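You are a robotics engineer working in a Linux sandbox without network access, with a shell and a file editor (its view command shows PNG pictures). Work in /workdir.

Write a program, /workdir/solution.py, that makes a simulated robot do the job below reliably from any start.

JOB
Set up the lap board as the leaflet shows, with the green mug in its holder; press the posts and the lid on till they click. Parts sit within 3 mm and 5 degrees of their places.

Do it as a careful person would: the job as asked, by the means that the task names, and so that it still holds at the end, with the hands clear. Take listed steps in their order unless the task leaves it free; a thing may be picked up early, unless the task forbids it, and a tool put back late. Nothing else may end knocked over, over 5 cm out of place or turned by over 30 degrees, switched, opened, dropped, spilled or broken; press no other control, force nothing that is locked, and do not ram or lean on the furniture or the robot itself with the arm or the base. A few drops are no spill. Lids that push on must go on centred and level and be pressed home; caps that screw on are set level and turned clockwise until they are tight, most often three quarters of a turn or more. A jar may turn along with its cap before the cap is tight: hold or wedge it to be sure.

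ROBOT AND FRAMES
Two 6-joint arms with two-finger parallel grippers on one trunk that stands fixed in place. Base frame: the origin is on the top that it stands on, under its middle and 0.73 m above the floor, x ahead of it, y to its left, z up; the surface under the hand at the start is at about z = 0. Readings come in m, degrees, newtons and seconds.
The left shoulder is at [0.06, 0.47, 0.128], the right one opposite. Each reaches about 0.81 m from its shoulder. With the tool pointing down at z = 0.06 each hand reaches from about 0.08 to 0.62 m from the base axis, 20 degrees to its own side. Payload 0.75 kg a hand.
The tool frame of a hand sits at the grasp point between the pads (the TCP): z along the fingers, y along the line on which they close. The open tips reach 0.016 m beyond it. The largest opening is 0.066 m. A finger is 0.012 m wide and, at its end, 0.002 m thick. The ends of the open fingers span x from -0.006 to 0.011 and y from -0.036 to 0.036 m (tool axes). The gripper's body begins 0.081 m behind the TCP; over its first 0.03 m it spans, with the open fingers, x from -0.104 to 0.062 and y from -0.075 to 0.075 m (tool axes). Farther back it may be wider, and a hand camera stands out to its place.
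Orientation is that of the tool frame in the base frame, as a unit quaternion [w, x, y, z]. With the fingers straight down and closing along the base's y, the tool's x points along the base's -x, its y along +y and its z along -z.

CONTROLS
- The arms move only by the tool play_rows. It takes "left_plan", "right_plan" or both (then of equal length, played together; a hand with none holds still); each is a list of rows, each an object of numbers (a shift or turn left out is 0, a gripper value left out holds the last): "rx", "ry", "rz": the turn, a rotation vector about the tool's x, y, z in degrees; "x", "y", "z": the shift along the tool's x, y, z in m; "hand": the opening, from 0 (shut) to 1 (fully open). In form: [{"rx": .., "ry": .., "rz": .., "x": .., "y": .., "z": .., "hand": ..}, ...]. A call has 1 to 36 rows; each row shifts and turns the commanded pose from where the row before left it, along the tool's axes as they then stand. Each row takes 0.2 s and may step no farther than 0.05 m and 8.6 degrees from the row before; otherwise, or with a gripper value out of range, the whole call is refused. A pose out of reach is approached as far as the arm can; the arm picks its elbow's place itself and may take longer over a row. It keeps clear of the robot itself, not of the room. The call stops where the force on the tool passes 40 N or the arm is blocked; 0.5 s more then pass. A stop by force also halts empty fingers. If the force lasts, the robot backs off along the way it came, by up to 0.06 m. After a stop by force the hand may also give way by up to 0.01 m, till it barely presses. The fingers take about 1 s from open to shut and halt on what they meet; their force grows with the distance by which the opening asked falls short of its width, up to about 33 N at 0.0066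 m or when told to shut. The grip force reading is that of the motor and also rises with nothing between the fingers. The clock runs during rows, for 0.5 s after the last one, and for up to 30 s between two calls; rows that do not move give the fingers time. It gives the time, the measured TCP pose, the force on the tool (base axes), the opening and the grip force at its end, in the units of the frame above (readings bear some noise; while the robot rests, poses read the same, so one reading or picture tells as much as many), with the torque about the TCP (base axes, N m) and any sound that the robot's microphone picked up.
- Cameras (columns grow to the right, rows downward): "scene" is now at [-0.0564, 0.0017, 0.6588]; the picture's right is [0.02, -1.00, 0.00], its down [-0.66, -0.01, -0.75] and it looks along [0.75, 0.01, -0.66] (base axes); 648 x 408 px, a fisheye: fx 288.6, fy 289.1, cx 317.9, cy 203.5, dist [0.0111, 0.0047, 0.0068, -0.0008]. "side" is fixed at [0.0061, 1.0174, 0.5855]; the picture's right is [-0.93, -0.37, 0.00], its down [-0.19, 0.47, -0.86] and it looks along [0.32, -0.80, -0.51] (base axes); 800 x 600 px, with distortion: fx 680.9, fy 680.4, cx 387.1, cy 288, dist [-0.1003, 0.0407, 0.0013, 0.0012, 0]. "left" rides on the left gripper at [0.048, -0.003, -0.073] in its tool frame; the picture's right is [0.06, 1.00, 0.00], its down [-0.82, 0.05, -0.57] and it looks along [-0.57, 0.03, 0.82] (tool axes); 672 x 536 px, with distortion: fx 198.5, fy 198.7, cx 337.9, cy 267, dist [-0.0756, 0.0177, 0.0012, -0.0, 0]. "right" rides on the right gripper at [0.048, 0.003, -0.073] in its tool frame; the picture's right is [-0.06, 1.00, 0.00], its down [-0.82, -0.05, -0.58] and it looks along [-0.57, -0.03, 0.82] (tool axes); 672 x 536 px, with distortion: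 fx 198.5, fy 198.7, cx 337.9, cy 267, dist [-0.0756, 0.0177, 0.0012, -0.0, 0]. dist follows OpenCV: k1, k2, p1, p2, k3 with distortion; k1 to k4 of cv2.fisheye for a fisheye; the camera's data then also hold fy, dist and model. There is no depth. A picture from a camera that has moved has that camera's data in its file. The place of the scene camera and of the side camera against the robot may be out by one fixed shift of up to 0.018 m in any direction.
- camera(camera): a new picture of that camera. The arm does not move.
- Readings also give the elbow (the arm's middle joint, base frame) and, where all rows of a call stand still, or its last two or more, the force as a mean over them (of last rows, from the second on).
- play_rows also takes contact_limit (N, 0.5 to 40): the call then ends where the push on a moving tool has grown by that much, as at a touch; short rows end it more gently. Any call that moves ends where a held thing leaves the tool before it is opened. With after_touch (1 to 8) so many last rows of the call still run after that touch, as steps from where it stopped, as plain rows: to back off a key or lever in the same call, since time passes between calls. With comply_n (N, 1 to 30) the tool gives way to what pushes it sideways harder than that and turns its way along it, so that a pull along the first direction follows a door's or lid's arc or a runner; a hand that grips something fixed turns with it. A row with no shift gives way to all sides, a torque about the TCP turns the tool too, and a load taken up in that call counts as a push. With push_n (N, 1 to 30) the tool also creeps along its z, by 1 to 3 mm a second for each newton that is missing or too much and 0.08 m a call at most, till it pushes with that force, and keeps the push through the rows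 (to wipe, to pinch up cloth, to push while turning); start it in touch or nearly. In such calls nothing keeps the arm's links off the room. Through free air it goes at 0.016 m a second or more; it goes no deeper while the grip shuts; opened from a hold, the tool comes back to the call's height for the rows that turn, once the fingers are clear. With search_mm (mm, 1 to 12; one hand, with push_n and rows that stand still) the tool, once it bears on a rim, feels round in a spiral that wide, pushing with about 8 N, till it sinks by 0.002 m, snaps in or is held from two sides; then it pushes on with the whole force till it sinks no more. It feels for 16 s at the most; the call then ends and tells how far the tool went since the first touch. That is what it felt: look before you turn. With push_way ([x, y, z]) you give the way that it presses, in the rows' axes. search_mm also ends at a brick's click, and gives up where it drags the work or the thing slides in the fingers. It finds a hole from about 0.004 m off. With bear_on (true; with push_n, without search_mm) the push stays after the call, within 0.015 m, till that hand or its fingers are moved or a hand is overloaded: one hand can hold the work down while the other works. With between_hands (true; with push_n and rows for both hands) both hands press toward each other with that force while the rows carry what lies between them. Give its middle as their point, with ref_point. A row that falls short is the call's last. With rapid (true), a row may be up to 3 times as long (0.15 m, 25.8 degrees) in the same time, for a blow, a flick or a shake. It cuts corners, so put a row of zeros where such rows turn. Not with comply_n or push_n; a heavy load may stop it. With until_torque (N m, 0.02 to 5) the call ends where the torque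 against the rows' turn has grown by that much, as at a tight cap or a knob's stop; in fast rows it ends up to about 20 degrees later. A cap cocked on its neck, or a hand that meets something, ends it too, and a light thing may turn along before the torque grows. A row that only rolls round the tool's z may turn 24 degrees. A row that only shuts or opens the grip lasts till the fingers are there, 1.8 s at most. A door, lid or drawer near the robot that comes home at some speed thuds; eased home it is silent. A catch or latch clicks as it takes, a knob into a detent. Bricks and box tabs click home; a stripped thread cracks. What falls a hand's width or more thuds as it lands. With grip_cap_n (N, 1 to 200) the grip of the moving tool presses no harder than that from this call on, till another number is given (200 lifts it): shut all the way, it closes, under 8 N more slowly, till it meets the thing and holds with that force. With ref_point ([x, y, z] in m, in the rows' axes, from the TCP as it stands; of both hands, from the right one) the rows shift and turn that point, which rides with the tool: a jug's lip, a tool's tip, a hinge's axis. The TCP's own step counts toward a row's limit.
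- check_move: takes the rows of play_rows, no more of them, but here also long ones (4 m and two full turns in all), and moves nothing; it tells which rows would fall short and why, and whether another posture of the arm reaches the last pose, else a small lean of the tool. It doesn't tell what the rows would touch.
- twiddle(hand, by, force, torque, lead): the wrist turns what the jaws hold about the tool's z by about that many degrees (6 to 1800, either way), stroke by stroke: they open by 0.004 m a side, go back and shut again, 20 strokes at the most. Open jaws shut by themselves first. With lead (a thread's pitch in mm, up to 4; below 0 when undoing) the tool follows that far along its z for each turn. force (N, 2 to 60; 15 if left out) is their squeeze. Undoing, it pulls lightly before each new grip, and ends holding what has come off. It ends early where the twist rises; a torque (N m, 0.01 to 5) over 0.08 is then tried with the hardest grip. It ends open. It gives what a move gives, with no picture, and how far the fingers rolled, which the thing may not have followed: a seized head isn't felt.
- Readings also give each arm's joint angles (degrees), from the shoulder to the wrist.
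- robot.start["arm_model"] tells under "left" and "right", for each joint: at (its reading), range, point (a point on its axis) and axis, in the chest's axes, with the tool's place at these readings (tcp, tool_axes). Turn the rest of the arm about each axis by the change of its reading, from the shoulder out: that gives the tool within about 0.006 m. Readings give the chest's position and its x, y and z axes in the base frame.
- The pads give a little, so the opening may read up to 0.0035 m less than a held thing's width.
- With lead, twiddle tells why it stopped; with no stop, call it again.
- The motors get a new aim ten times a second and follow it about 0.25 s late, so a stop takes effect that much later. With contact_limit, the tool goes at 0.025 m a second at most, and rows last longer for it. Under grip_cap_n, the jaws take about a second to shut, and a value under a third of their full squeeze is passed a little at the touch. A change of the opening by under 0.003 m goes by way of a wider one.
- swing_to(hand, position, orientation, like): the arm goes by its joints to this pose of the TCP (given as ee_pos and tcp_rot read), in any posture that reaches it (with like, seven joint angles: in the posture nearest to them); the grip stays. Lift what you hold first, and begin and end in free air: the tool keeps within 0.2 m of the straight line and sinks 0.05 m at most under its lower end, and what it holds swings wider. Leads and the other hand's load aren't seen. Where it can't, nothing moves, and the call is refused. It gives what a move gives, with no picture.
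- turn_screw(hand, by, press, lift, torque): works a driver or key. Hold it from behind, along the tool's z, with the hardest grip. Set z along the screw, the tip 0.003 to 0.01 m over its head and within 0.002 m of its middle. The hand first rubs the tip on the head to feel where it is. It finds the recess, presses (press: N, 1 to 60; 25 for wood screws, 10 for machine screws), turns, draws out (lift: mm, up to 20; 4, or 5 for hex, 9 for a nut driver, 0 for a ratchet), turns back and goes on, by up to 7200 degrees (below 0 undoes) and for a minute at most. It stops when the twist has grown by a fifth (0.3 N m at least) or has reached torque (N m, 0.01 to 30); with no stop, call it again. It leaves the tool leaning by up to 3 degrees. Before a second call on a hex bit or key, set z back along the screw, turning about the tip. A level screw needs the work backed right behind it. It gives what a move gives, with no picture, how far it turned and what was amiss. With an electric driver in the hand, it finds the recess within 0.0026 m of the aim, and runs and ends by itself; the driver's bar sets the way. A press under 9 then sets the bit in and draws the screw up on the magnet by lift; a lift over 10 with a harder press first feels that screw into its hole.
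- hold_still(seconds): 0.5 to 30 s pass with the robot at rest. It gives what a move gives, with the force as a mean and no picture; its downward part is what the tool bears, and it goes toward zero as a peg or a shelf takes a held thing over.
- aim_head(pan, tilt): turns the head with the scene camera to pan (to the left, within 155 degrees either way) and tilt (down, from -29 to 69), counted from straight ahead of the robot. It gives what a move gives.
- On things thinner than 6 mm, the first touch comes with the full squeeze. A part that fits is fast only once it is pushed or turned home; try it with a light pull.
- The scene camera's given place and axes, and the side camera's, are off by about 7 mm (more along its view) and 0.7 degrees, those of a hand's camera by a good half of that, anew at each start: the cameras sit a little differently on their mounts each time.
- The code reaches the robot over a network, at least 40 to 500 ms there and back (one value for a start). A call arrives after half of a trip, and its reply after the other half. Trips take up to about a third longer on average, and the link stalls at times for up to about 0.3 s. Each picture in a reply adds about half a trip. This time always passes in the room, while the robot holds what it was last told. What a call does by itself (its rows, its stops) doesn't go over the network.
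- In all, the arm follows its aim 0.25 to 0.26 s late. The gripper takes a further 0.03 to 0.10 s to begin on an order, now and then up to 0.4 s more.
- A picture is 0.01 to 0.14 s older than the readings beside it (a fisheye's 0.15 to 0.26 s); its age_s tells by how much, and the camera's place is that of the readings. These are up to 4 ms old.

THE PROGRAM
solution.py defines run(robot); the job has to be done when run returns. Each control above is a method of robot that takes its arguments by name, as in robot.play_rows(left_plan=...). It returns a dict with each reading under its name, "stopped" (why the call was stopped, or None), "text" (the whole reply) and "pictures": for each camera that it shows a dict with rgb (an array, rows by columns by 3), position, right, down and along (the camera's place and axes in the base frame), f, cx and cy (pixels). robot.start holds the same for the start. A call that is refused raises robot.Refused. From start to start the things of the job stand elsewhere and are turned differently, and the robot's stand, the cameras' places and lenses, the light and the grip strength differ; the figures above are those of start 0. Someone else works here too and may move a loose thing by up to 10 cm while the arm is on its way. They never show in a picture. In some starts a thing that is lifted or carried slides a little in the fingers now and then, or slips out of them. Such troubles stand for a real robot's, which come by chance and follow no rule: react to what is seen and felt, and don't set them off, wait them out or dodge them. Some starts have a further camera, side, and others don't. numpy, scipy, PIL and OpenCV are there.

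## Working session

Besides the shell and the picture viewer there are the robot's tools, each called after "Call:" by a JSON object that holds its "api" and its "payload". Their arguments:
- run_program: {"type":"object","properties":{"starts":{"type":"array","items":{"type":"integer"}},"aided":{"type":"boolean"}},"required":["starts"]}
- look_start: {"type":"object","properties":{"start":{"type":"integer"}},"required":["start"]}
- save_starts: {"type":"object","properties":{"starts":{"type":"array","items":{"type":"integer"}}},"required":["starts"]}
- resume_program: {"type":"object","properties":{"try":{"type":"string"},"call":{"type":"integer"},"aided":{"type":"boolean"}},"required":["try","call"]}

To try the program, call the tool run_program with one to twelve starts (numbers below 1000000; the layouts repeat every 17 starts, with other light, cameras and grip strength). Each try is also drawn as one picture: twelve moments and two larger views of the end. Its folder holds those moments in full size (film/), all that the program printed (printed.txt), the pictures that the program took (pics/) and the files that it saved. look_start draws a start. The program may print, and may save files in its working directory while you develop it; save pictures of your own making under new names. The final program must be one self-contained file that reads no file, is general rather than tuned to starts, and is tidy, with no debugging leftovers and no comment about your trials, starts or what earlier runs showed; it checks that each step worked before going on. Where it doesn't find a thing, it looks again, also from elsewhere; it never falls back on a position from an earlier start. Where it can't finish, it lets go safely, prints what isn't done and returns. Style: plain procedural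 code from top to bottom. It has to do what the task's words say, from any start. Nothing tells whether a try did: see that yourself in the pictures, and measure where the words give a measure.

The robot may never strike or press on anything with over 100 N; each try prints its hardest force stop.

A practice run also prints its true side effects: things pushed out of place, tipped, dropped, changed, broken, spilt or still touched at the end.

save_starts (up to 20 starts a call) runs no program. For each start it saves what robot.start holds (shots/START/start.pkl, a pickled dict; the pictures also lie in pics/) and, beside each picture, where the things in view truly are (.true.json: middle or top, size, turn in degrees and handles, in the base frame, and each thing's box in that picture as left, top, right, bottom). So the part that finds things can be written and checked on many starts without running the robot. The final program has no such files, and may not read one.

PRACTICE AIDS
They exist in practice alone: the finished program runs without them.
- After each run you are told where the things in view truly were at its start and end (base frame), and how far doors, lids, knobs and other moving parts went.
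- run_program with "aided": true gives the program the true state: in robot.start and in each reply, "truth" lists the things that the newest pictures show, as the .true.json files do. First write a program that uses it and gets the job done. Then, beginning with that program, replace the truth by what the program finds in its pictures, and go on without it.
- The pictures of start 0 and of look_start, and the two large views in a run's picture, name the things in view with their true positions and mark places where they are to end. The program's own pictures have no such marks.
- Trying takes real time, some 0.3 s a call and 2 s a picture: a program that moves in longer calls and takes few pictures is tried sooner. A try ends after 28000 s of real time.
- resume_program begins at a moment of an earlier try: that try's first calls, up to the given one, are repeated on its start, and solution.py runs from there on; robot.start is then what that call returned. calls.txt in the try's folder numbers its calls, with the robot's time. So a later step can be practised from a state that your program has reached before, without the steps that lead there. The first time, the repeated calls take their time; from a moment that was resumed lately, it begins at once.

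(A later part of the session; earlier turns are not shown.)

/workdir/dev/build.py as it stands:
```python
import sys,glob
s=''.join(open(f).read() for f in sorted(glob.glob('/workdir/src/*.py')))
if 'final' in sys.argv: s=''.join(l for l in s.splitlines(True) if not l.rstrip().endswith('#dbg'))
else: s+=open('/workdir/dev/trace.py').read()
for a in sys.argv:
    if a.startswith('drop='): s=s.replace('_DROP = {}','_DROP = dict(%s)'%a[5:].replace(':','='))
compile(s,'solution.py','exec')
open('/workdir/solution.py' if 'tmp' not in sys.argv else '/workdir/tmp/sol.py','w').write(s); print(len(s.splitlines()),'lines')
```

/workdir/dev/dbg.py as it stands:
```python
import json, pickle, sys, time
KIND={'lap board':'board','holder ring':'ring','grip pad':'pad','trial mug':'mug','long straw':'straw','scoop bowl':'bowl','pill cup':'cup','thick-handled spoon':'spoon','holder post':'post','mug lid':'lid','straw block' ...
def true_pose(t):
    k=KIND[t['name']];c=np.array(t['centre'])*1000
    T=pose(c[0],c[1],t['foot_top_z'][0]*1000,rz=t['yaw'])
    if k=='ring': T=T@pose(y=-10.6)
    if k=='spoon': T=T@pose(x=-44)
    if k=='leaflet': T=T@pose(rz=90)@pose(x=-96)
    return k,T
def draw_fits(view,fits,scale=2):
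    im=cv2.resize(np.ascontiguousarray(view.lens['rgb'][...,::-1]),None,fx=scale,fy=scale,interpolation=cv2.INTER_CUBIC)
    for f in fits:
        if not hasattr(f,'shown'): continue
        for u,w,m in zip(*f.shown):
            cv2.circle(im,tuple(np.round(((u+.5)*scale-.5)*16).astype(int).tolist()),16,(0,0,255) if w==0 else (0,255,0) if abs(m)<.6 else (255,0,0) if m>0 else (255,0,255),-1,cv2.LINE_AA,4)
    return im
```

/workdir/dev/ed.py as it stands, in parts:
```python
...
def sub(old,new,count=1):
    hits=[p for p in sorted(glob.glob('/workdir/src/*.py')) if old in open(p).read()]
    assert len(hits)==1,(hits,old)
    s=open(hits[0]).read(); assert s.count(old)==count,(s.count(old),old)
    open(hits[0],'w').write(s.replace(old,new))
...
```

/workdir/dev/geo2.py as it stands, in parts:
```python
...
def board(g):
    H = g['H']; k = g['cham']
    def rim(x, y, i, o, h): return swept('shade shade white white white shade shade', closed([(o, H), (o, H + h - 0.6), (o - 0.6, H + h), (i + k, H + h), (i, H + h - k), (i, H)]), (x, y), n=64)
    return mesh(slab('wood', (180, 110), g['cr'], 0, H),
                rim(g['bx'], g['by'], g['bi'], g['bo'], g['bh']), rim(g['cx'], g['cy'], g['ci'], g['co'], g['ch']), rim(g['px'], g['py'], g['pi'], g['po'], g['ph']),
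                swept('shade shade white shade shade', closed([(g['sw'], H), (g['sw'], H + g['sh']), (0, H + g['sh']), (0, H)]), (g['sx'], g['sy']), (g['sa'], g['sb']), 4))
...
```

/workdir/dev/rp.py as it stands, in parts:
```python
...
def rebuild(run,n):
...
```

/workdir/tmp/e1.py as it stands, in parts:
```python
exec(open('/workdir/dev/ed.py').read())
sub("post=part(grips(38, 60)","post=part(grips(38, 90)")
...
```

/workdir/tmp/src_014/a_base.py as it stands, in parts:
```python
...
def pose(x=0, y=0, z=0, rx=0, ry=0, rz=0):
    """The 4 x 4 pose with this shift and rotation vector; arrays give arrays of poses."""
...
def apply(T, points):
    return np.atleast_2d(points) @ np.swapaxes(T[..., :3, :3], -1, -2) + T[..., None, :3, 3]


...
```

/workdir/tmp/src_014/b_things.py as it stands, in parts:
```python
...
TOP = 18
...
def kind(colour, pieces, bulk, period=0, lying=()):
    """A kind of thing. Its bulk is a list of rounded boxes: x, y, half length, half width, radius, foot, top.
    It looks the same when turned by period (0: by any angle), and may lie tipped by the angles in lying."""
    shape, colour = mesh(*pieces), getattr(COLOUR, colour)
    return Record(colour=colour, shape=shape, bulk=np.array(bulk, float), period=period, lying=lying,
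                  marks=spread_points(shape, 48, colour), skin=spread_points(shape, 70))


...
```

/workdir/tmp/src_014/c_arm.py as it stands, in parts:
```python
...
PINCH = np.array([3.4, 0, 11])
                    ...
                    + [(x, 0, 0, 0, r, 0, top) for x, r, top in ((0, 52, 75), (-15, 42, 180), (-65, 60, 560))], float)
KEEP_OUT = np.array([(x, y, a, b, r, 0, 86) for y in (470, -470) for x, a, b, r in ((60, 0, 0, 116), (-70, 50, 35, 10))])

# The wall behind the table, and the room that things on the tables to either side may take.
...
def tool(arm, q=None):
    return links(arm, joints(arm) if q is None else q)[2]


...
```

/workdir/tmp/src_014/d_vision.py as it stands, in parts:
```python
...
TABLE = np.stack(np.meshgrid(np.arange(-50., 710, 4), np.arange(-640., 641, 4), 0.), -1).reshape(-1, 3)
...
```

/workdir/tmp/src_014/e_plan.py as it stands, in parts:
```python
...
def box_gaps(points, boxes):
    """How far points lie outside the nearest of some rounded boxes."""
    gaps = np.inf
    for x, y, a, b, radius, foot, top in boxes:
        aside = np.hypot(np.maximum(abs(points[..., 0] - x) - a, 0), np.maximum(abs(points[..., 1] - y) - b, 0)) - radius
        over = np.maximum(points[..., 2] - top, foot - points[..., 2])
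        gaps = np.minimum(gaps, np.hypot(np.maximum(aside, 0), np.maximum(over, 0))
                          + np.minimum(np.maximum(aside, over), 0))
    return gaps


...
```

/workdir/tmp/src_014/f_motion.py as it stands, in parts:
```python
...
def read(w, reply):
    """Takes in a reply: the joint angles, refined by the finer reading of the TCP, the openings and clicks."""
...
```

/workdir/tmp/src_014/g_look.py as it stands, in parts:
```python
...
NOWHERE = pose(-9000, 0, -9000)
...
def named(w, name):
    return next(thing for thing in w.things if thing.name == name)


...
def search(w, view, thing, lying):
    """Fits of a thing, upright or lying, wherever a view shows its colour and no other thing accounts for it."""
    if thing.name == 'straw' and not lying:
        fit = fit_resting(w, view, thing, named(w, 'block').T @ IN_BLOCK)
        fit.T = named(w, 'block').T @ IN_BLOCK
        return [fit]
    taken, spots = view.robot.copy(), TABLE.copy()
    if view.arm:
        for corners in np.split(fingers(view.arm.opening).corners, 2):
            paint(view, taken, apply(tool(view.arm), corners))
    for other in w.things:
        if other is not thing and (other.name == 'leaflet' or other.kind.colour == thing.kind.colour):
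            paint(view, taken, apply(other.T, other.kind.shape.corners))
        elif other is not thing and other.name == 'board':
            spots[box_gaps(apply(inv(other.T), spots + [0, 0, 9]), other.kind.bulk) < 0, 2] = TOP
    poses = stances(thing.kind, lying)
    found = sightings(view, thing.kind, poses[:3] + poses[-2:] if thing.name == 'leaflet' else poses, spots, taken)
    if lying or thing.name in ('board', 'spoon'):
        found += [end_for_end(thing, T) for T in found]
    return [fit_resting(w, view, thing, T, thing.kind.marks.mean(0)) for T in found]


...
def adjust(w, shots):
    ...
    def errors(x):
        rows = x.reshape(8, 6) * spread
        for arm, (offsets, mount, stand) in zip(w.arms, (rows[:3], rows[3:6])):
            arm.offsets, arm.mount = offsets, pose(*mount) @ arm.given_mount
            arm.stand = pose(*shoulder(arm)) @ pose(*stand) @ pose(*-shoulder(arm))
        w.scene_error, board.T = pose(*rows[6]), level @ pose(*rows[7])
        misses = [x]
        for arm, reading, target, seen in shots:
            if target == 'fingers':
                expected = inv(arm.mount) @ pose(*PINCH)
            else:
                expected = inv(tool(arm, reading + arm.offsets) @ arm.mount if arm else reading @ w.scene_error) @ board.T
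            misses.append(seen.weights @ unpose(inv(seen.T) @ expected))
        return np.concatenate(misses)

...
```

```bash
cd /workdir && grep -n "^\[\(44[4-9]\|45[0-9]\|46[0-9]\|47[0-9]\) " runs/014_start45/log.txt | cut -c1-190 | head -70
```

```text
934:[444 663] TEXT play_rows stopped in row 2 (right hand): the force on the tool changed by as much as was asked; the commanded pose now lies on the row's line, as far along as the tool got
935:[445 664] TEXT play_rows None heard: thud
936:[445 664]    fingers (16.2,) -> 16.0 0.0
937:[446 666]     move r 6 at [ 377.4 -379.2  305.8] miss [ 1.  -0.2 -3.8] [-0.12  0.28  0.38  0.01 -0.27 -0.55] F [-1.   0.3 -2. ] open 16.0
938:[446 666] PARK left
939:[446 666] PARK right
940:[448 669]     move r 6 at [ 262.2 -471.8  359.3] miss [-1.3 -1.1 -1.5] [ 0.06  0.37 -0.07 -0.38  0.79  0.18] F [ 0.8  0.5 -1.4] open 16.0
941:[448 669] SURVEY
942:[450 670] LOOK scene v450
943:[450 670]   fit leaflet share 0.87 n 186 moved [ 5.5 -2.1  5.1 -0.2  0.3  1.2] 
944:[450 670]   fit board share 0.88 n 179 moved [ 1.3  0.1 -0.2 -0.1  0.2  0.5] ERR [2.6 0.7 0.8] yaw 0.9 tilt 0.2/0 z [0.0, 0.028]
945:[450 670]   fit block share 1.00 n 55 moved [-1.1 -3.2  0.6  0.  -0.   0.6] ERR [ 2.8 -3.1  0.1] yaw 1.0 tilt 0.0/0 z [0.0, 0.045]
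946:[450 670]   fit bowl share 1.00 n 102 moved [-2.2  1.7 -1.8  0.   0.1 -1.6] ERR [-0.2  2.2 -2. ] yaw 0.0 tilt 0.1/0 z [0.0, 0.046]
947:[450 670]   fit mug share 0.83 n 12 moved [1.9 0.1 0.1 0.  0.  0.2] ERR [ 3.9  0.3 -0.4] yaw 0.0 tilt 0.0/0 z [0.029, 0.154]
948:[450 670]   fit ring share 0.97 n 63 moved [-0.1 -0.4  0.8  0.  -0.  -0.2] ERR [ 1.3 -0.1  0.8] yaw 0.2 tilt 0.0/0 z [0.076, 0.092]
949:[450 670]   fit pad share 0.00 n 0 moved [ 0. -0.  0.  0.  0. -0.] ERR [ 1.4  0.3 -0.5] yaw 0.0 tilt 0.0/0 z [0.018, 0.029]
950:[450 670]   fit cup share 1.00 n 35 moved [ 0.8  1.8 -0.9  0.  -0.  -0.7] ERR [ 1.6  1.5 -0.9] yaw 0.0 tilt 0.0/0 z [0.0, 0.038]
951:[450 670]   fit straw share 0.00 n 23 moved [-0. -0.  0.  0.  0.  0.] ERR [-137.7  320.8  124. ] yaw 0.0 tilt 0.0/90 z [-0.001, 0.009]
952:[450 670]   search straw (False,) share 0.00  0.0s
953:[450 670]   search straw (True,) share 1.00 [ 389. -365.    4.   -1.   90.    1.] n 62 ERR [ 7.2 -4.7 -0.1] yaw 0.0 tilt 90.0/90 z [-0.001, 0.009] 0.4s
954:[450 670]   fit lid share 1.00 n 58 moved [ 0.6  1.6  0.4 -0.   0.  -0.3] ERR [ 1.8  0.8 -0.1] yaw 0.0 tilt 0.0/0 z [0.147, 0.178]
955:[450 670]   fit spoon share 1.00 n 71 moved [-2.9 -1.6 -0.   0.  -0.  -0.5] ERR [ 0.3 -1.5 -1. ] yaw 0.1 tilt 0.0/0 z [0.0, 0.025]
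956:[450 670]   fit post share 0.93 n 13 moved [ 1.3  0.2  0.   0.  -0.   0.1] ERR [ 2.7  0.6 -0.5] yaw 0.0 tilt 0.0/0 z [0.018, 0.097]
957:[450 670]   fit post share 0.00 n 0 moved [0. 0. 0. 0. 0. 0.] ERR [ 1.4  0.7 -0.5] yaw 0.0 tilt 0.0/0 z [0.018, 0.097]
958:[450 670]   fit post share 1.00 n 18 moved [ 0.8 -0.4  0.  -0.   0.   0.3] ERR [ 2.4  0.3 -0.5] yaw 0.0 tilt 0.0/0 z [0.018, 0.097]
959:[450 670] PICK right straw
960:[450 670] APPROACH right straw
961:[451 674]    fingers (21,) -> 20.9 0.0
962:[451 674]    plan right straw cost 13.4 tilt -70 [  0.  -0. 172.]
963:[452 680]     move r 26 at [ 558.4 -363.1   72.6] miss [-2.8 -0.6 -1.3] [-0.06 -0.02  0.49  0.17  0.39  0.27] F [-5.5 -1.  -0.5] open 20.9
964:[454 681] LOOK right v454
965:[454 681]   fit block share 0.93 n 68 moved [-0.9 -0.   0.9 -0.   0.  -0.2] ERR [3.  0.  0.4] yaw 0.2 tilt 0.0/0 z [0.0, 0.045]
966:[454 681]   fit straw share 1.00 n 194 moved [-4.2  5.8 -0.  -0.   0.1  0.2] ERR [ 3.   0.9 -0.1] yaw 0.0 tilt 90.1/90 z [-0.001, 0.009]
967:[455 683]     move r 6 at [ 554.8 -356.6   17. ] miss [-2.2  0.1 -2.7] [ 0.05  0.3   0.1   0.03  0.33 -0.01] F [ 0.7 -1.2  2.1] open 20.9
968:[456 684]     move r 2 at [ 557.9 -356.2   18.3] miss [ 1.1  0.5 -1.1] [ 0.07  0.26 -0.33 -0.1  -0.11 -0.01] F [ 3.6  1.6 -1.2] open 20.9
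969:[456 684]    settle 1 miss [ 0.9  0.5 -1.4] [-0.1 -0.1  0.1] bias [-0.   -0.18 -0.34 -0.05 -0.04 -0.05]
970:[457 686]     move r 2 at [ 555.5 -356.2    6.7] miss [-1.4  0.5 -0.2] [ 0.06  0.14 -0.12  0.06  0.43 -0.19] F [2.2 1.2 3.9] open 20.9
971:[459 687] LOOK right v459
972:[459 687]   fit straw share 0.97 n 190 moved [-0.5 -0.   0.3  0.  -0.1  0. ] ERR [ 2.5  0.8 -0.1] yaw 0.0 tilt 89.9/90 z [-0.001, 0.009]
973:[459 687]    settle 0 miss [-0.9  0.5 -0.6] [0.  0.4 0.2] bias [ 0.02 -0.13 -0.38 -0.03  0.11 -0.11]
974:[460 688]    fingers (0,) -> 6.6 33.1
975:[461 691]     move r 10 at [ 554.  -357.7   68.6] miss [-1.4 -0.2 -7.7] [-0.04  0.55  0.63  0.13 -0.32  0.07] F [-3.4 -0.9 -1.5] open 6.5
976:[463 692] LOOK right v463
977:[463 692]   fit straw share 0.98 n 121 moved [-0.  -0.6  0.  -0.1  0.1 -0.1] ERR [ 2.9  1.  -0.5] yaw 0.0 tilt 90.9/89 z [0.061, 0.074]
978:[463 692]   fit straw share 0.97 n 123 moved [-0.2 -0.7  0.6 -0.  -0.  -0.2] ERR [ 2.5  1.  -0.7] yaw 0.0 tilt 91.0/89 z [0.061, 0.074]
979:[463 692] PLACE right lid
980:[464 698]     move r 26 at [335.4 -37.7 367.5] miss [-0.4  0.7 -1.6] [ 0.03  0.32 -0.31  0.1   0.25 -0.4 ] F [0.8 5.8 1.9] open 6.5
981:[466 700] LOOK right v466
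982:[466 700]   fit straw share 0.92 n 132 moved [ 0.   0.  -0.   0.  -0.1 -0. ] ERR [ 0.2  0.5 -0.7] yaw 0.0 tilt 0.5/179 z [0.197, 0.387]
983:[466 700]   fit straw share 0.92 n 133 moved [ 0.3  0.  -0.7  0.   0.1  0. ] ERR [-0.2  0.5 -0.3] yaw 0.0 tilt 0.4/179 z [0.197, 0.387]
984:[466 700]   fit board share 1.00 n 15 moved [ 0.  -0.  -0.5  0.   0.  -0. ] ERR [1.3 0.6 0.5] yaw 0.3 tilt 0.0/0 z [0.0, 0.028]
985:[466 700]   fit lid share 1.00 n 34 moved [-0.2  1.5  0.5  0.  -0.  -0.1] ERR [ 1.   0.7 -0. ] yaw 0.0 tilt 0.0/0 z [0.147, 0.178]
986:[467 701]     move r 2 at [335.6 -36.7 358.5] miss [-0.8 -0.9  1.2] [ 0.05 -0.38  0.24  0.22 -0.08  0.24] F [-1.1  0.2  1.6] open 6.5
987:[468 702]     move r 2 at [335.9 -35.5 354. ] miss [-0.   0.8 -2.4] [-0.01  0.06  0.21  0.25 -0.13  0.14] F [1.3 4.5 2.1] open 6.5
988:[469 703]     move r 2 at [336.2 -36.8 354.6] miss [-0.1 -0.6 -0.7] [-0.04 -0.02  0.01  0.2   0.15 -0.08] F [-1.1 -3.2 -1.5] open 6.5
989:[469 703]    settle 3 miss [-0.2 -0.8 -1.5] [-0.3  0.3 -0.4] bias [ 0.01  0.06 -0.11  0.29  0.07 -0.12]
990:[471 704] LOOK right v471
991:[471 704]   fit straw share 0.93 n 135 moved [ 0.   0.  -0.   0.   0.1 -0. ] ERR [ 0.4  0.5 -1.3] yaw 0.0 tilt 0.3/180 z [0.185, 0.375]
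992:[471 704]   fit straw share 0.94 n 132 moved [ 0.3  0.  -0.8  0.   0.2  0. ] ERR [-0.1  0.5 -0.7] yaw 0.0 tilt 0.3/180 z [0.185, 0.375]
993:[471 704]   fit board share 0.92 n 13 moved [-0.1  0.  -0.4  0.   0.  -0.2] ERR [1.6 0.6 0.6] yaw 0.1 tilt 0.0/0 z [0.0, 0.028]
994:[471 704]   fit lid share 1.00 n 31 moved [-0.  -0.2  0.4  0.  -0.   0.1] ERR [ 1.   0.5 -0.1] yaw 0.0 tilt 0.0/0 z [0.147, 0.178]
995:[471 704]    settle 0 miss [ 0.  -0.5  1.4] [-0.3  0.2 -0.4] bias [ 0.01  0.06 -0.11  0.29  0.07 -0.12]
996:[471 704] SEAT right
997:[472 706]     move r 3 at [336.2 -35.4 338.5] miss [ 0.6  1.6 -2.7] [-0.09  0.49 -0.48  0.28  0.07 -0.02] F [0.8 5.1 1.3] open 6.5
998:[473 708]     move r 5 at [336.2 -36.4 314.3] miss [ 0.7  0.6 -1.8] [-0.08  0.32 -0.19  0.05  0.06  0.15] F [0.4 5.4 0.7] open 6.5
999:[474 710]     move r 5 at [335.8 -36.7 290.5] miss [ 0.3  0.3 -0.6] [-0.05  0.17 -0.24  0.13  0.08  0.06] F [0.2 2.2 0.5] open 6.5
1000:[475 711]     move r 5 at [336.1 -36.3 265. ] miss [ 0.6  0.7 -1.1] [-0.07  0.13 -0.07  0.08 -0.17 -0.08] F [-0.6 -0.3  0.5] open 6.5
1001:[476 713]     move r 5 at [336.1 -37.3 241.2] miss [ 0.6 -0.3  0.1] [-0.1  -0.05 -0.06  0.17 -0.06 -0.23] F [-0.7  0.3  1.6] open 6.5
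1002:[477 715]     move r 5 at [335.9 -37.1 216.4] miss [ 0.4 -0.1  0.3] [-0.1  -0.03 -0.24  0.35 -0.01 -0.32] F [0.  0.4 1.1] open 6.5
1003:[478 716]     move r 3 at [335.2 -38.5 204.3] miss [-0.3 -1.5  0.2] [-0.05 -0.24  0.12  0.38  0.08 -0.14] F [-0.3 -0.6  0.5] open 6.5
```

```bash
cd /workdir && export OMP_NUM_THREADS=1 OPENBLAS_NUM_THREADS=1; cat dev/ed.py; python - <<'EOF'
exec(open('dev/ed.py').read())
sub("""        elif other is not thing and other.name == 'board':
            spots[box_gaps(apply(inv(other.T), spots + [0, 0, 9]), other.kind.bulk) < 0, 2] = TOP
""","""        elif other is not thing and other.name in ('board', 'block'):
            spots[box_gaps(apply(inv(other.T), TABLE + [0, 0, 9]), other.kind.bulk) < 0, 2] = other.kind.bulk[0, 6]
""")
sub("""KEEP_OUT = np.array([(x, y, a, b, r, 0, 86) for y in (470, -470) for x, a, b, r in ((60, 0, 0, 116), (-70, 50, 35, 10))])
""","""KEEP_OUT = np.array([(60, y, 0, 0, 116, 0, 86) for y in (470, -470)]
                    + [(-70, y, 50, 35, 10, 0, 86) for y in (470, -470)])
""")
sub("""        aside = np.hypot(np.maximum(abs(points[..., 0] - x) - a, 0), np.maximum(abs(points[..., 1] - y) - b, 0)) - radius
""","""        along, across = abs(points[..., 0] - x) - a, abs(points[..., 1] - y) - b
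        aside = np.hypot(np.maximum(along, 0), np.maximum(across, 0)) - radius
""")
sub("""            if target == 'fingers':
                expected = inv(arm.mount) @ pose(*PINCH)
            else:
                expected = inv(tool(arm, reading + arm.offsets) @ arm.mount if arm else reading @ w.scene_error) @ board.T
""","""            camera = tool(arm, reading + arm.offsets) @ arm.mount if arm else reading @ w.scene_error
            expected = inv(arm.mount) @ pose(*PINCH) if target == 'fingers' else inv(camera) @ board.T
""")
EOF
awk 'length>120 {print FILENAME": "FNR": "length}' src/*.py; cat dev/rp.py; grep -n "search straw (True" runs/014_start40/log.txt runs/014_start44/log.txt runs/014_start45/log.txt | cut -c1-200 | head -20
```

```text
import glob
def sub(old,new,count=1):
    hits=[p for p in sorted(glob.glob('/workdir/src/*.py')) if old in open(p).read()]
    assert len(hits)==1,(hits,old)
    s=open(hits[0]).read(); assert s.count(old)==count,(s.count(old),old)
    open(hits[0],'w').write(s.replace(old,new))
def func(name,new):
    import re
    for p in sorted(glob.glob('/workdir/src/*.py')):
        s=open(p).read(); m=re.search(r'^def %s\(.*?(?=^\S|\Z)'%name+'',s,re.S|re.M) if 0 else re.search(r'^def %s\(.*\n(?:(?:[ \t].*)?\n)*'%name,s,re.M)
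        if m:
            open(p,'w').write(s[:m.start()]+(new.strip('\n')+('\n\n\n' if name!='run' else '\n') if new else '')+s[m.end():]); return
    raise KeyError(name)
"""Helpers to rebuild the views of a run: exec this file."""
import sys,pickle,glob; sys.path.insert(0,'/workdir/dev')
for f in sorted(glob.glob('/workdir/src/*.py')): exec(compile(open(f).read(),f,'exec'))
exec(open('/workdir/dev/dbg.py').read())
np.set_printoptions(suppress=True, linewidth=220, precision=2)
_R={}
def load(run):
    if run not in _R: _R.clear(); _R[run]=pickle.load(open(f'/workdir/runs/{run}/calls.pkl','rb'))+pickle.load(open(f'/workdir/runs/{run}/data.pkl','rb'))
    return _R[run]
def rebuild(run,n):
    start,calls,moves,views=load(run); v=next(v for v in views if v['n']==n)
    w=Record(things=[Record(name=k,kind=KINDS[k],T=T,on=None,goal=NOWHERE,missed=NOWHERE) for k,T in v['things']],arms=[Record(**{'stand':pose(),'failures':[],**a}) for a in v['arms']])
    arm=next((a for a in w.arms if a.name==v['arm']),None)
    for a in w.arms:
        if a.held: a.held=min([t for t in w.things if t.name==a.held],key=lambda t:norm(t.T[:3,3]-tool(a)[:3,3]))
    p=dict(calls[n-1][2]['pictures'][v['arm'] or 'scene']); p['rgb']=cv2.imdecode(p['rgb'],1)
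    balls=[np.concatenate(e) for e in zip(*[arm_balls(o,joints(o),o.opening) for o in w.arms if o is not arm])]
    view=make_view(p,v['T'],balls,arm)
    return w,arm,view,v
runs/014_start40/log.txt:886:[409 554]   search straw (True,) share 0.98 [ 269. -565.    4.  -71.   68.   71.] n 44 ERR [ 28.8 -30.7 -45.1] yaw 0.0 tilt 90.0/90 z [0.043, 0.055] 0.4s
runs/014_start40/log.txt:902:[413 562]   search straw (True,) share 0.62 [ 240. -737.    4.  -71.   68.   71.] n 26 ERR [  -0.9 -203.2  -45.1] yaw 0.0 tilt 90.0/90 z [0.043, 0.055] 0.5s
runs/014_start40/log.txt:910:[416 567]   search straw (True,) share 0.33 [ 251. -393.    4.   68.   70.  -68.] n 104 ERR [ 17.2 -49.  -45.1] yaw 0.0 tilt 90.0/90 z [0.043, 0.055] 0.5s
runs/014_start40/log.txt:934:[422 577]   search straw (True,) share 0.98 [ 263. -386.    4.   68.   70.  -68.] n 43 ERR [ 29.1 -41.5 -45.1] yaw 0.0 tilt 90.0/90 z [0.043, 0.055] 0.4s
runs/014_start40/log.txt:951:[426 586]   search straw (True,) share 0.00  0.2s
runs/014_start40/log.txt:974:[432 597]   search straw (True,) share 0.98 [ 263. -386.    4.   68.   70.  -68.] n 44 ERR [ 29.1 -41.8 -45.1] yaw 0.0 tilt 90.0/90 z [0.043, 0.055] 0.4s
runs/014_start40/log.txt:985:[435 601]   search straw (True,) share 0.00  0.2s
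runs/014_start40/log.txt:990:[438 605]   search straw (True,) share 0.00  0.2s
runs/014_start40/log.txt:995:[441 608]   search straw (True,) share 0.00  0.2s
runs/014_start40/log.txt:1000:[444 612]   search straw (True,) share 0.94 [ 267. -617.    4.  -70.   69.   70.] n 16 ERR [ 28.2 -82.9 -45.1] yaw 0.0 tilt 90.0/90 z [0.043, 0.055] 0.3s
runs/014_start40/log.txt:1013:[449 624]   search straw (True,) share 0.73 [ 237. -217.    4.   70.   69.  -70.] n 15 ERR [ -2.6 127.1 -45.1] yaw 0.0 tilt 90.0/90 z [0.043, 0.055] 0.5s
runs/014_start40/log.txt:1022:[452 629]   search straw (True,) share 0.51 [ 251. -488.    4.  -71.   68.   71.] n 105 ERR [ 11.   46.3 -45.1] yaw 0.0 tilt 90.0/90 z [0.043, 0.055] 0.8s
runs/014_start40/log.txt:1031:[455 638]   search straw (True,) share 0.82 [ 242. -548.    4.   68.   70.  -68.] n 22 ERR [   7.9 -203.5  -45.1] yaw 0.0 tilt 90.0/90 z [0.043, 0.055] 0.5s
runs/014_start40/log.txt:1056:[461 650]   search straw (True,) share 0.98 [ 269. -565.    4.  -71.   68.   71.] n 44 ERR [ 28.8 -30.8 -45.1] yaw 0.0 tilt 90.0/90 z [0.043, 0.055] 0.5s
runs/014_start40/log.txt:1072:[465 659]   search straw (True,) share 0.61 [ 243. -674.    4.  -71.   68.   71.] n 41 ERR [   3.  -140.   -45.1] yaw 0.0 tilt 90.0/90 z [0.043, 0.055] 0.5s
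runs/014_start40/log.txt:1080:[468 663]   search straw (True,) share 0.57 [ 248. -401.    4.   68.   70.  -68.] n 88 ERR [ 14.1 -57.1 -45.1] yaw 0.0 tilt 90.0/90 z [0.043, 0.055] 0.5s
runs/014_start40/log.txt:1104:[474 673]   search straw (True,) share 0.98 [ 269. -565.    4.  -71.   68.   71.] n 44 ERR [ 28.8 -30.6 -45.1] yaw 0.0 tilt 90.0/90 z [0.043, 0.055] 0.4s
runs/014_start40/log.txt:1120:[478 681]   search straw (True,) share 0.60 [ 236. -494.    4.   68.   70.  -68.] n 40 ERR [   2.2 -150.2  -45.1] yaw 0.0 tilt 90.0/90 z [0.043, 0.055] 0.5s
runs/014_start40/log.txt:1129:[481 687]   search straw (True,) share 0.00  0.2s
runs/014_start40/log.txt:1152:[487 696]   search straw (True,) share 0.98 [ 263. -386.    4.   68.   70.  -68.] n 43 ERR [ 29.1 -41.6 -45.1] yaw 0.0 tilt 90.0/90 z [0.043, 0.055] 0.4s
```

```bash
cd /workdir && export OMP_NUM_THREADS=1 OPENBLAS_NUM_THREADS=1; cat > tmp/t30.py <<'EOF'
exec(open('dev/rp.py').read())
import re
for run in sys.argv[1:]:
    ns=[int(m.group(1)) for m in re.finditer(r'^\[(\d+) \d+\]   search straw \(True.*z \[0.04',open(f'runs/{run}/log.txt').read(),re.M)][:6]
    for n in ns:
        w,arm,view,v=rebuild(run,n)
        th=named(w,'straw'); th.T=NOWHERE
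        tr=[t for t in v['truth'] if 'straw' in t['name'] and 'block' not in t['name']][0]
        fs=sorted(search(w,view,th,True),key=score)[::-1][:4]
        print(run,n,v['arm'],[(round(f.share,2),int(f.count),(apply(f.T,[0,0,95])[0]-np.array(tr['centre'])*1000).round().tolist()) for f in fs])
EOF
python tmp/t30.py 014_start40 014_start44 014_start45 | sed 's/np.float64//g'
```

```text
014_start40 409 None [((1.0), 82, [5.0, -3.0, -0.0]), ((1.0), 82, [5.0, -3.0, -0.0]), ((1.0), 82, [5.0, -2.0, -0.0]), ((1.0), 82, [5.0, -3.0, -0.0])]
014_start40 413 right [((0.95), 183, [10.0, 3.0, -0.0]), ((0.93), 181, [10.0, 3.0, -0.0]), ((0.66), 152, [9.0, 28.0, -0.0]), ((0.66), 151, [9.0, 29.0, -0.0])]
014_start40 416 right [((0.33), 104, [17.0, -49.0, -45.0]), ((0.33), 104, [17.0, -49.0, -45.0]), ((0.29), 118, [18.0, -69.0, -45.0]), ((0.28), 129, [19.0, -97.0, -45.0])]
014_start40 422 None [((1.0), 81, [5.0, -3.0, -0.0]), ((1.0), 81, [5.0, -2.0, -0.0]), ((1.0), 80, [5.0, -3.0, -0.0]), ((1.0), 80, [5.0, -3.0, -0.0])]
014_start40 432 None [((1.0), 81, [5.0, -2.0, -0.0]), ((1.0), 81, [5.0, -2.0, -0.0]), ((1.0), 81, [5.0, -2.0, -0.0]), ((1.0), 80, [5.0, -2.0, -0.0])]
014_start40 444 left [((0.8), 35, [8.0, -11.0, -0.0]), ((0.77), 35, [8.0, -19.0, -0.0]), ((0.94), 16, [28.0, -83.0, -45.0]), ((0.93), 14, [28.0, -83.0, -45.0])]
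014_start44 329 None [((0.96), 72, [5.0, -2.0, -0.0]), ((0.96), 71, [5.0, -2.0, -0.0]), ((0.98), 52, [43.0, -31.0, -45.0]), ((0.98), 50, [50.0, -25.0, -45.0])]
014_start44 333 right [((0.75), 32, [-132.0, -65.0, -45.0]), ((0.65), 34, [-132.0, -65.0, -45.0]), ((0.57), 46, [-184.0, -100.0, -45.0]), ((0.57), 46, [-184.0, -101.0, -45.0])]
014_start44 336 right [((1.0), 86, [-5.0, -6.0, -0.0]), ((1.0), 86, [-5.0, -6.0, -0.0]), ((1.0), 84, [-15.0, -12.0, -0.0]), ((1.0), 84, [-14.0, -12.0, -0.0])]
014_start44 342 None [((0.96), 73, [6.0, -1.0, -0.0]), ((0.98), 52, [44.0, -31.0, -45.0]), ((0.98), 52, [44.0, -31.0, -45.0]), ((0.94), 71, [5.0, -2.0, -0.0])]
014_start44 346 right [((0.83), 29, [-112.0, -52.0, -45.0]), ((0.79), 29, [-112.0, -52.0, -45.0]), ((0.58), 36, [-139.0, -71.0, -45.0]), ((0.57), 37, [-139.0, -71.0, -45.0])]
014_start44 349 right [((1.0), 98, [16.0, 10.0, -0.0]), ((1.0), 97, [16.0, 10.0, -0.0]), ((1.0), 96, [16.0, 10.0, -0.0]), ((1.0), 96, [16.0, 10.0, -0.0])]
014_start45 372 None [((1.0), 75, [4.0, -5.0, -0.0]), ((1.0), 74, [3.0, -5.0, -0.0]), ((1.0), 73, [4.0, -5.0, -0.0]), ((0.99), 74, [3.0, -5.0, -0.0])]
014_start45 382 None [((1.0), 76, [4.0, -5.0, -0.0]), ((1.0), 76, [3.0, -5.0, -0.0]), ((1.0), 76, [3.0, -5.0, -0.0]), ((1.0), 75, [3.0, -5.0, -0.0])]
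014_start45 401 right [((1.0), 138, [3.0, -0.0, -0.0]), ((1.0), 136, [3.0, -0.0, -0.0]), ((0.93), 137, [2.0, 7.0, -0.0]), ((0.93), 136, [3.0, 6.0, -0.0])]
014_start45 406 right [((0.92), 190, [4.0, 2.0, -0.0]), ((0.92), 193, [4.0, 1.0, -0.0]), ((0.76), 34, [-15.0, 134.0, -45.0]), ((0.76), 34, [-13.0, 124.0, -45.0])]
014_start45 409 right [((1.0), 126, [4.0, 1.0, -0.0]), ((1.0), 125, [4.0, 1.0, -0.0]), ((0.86), 135, [1.0, 17.0, -0.0]), ((0.86), 135, [1.0, 17.0, -0.0])]
```

```bash
cd /workdir && python dev/build.py final && grep -n "_say\|_D\.\|dbg\|open(\|truth" solution.py; cp solution.py tmp/final_015.py; cp -r src tmp/src_015
```

```text
1415 lines
```

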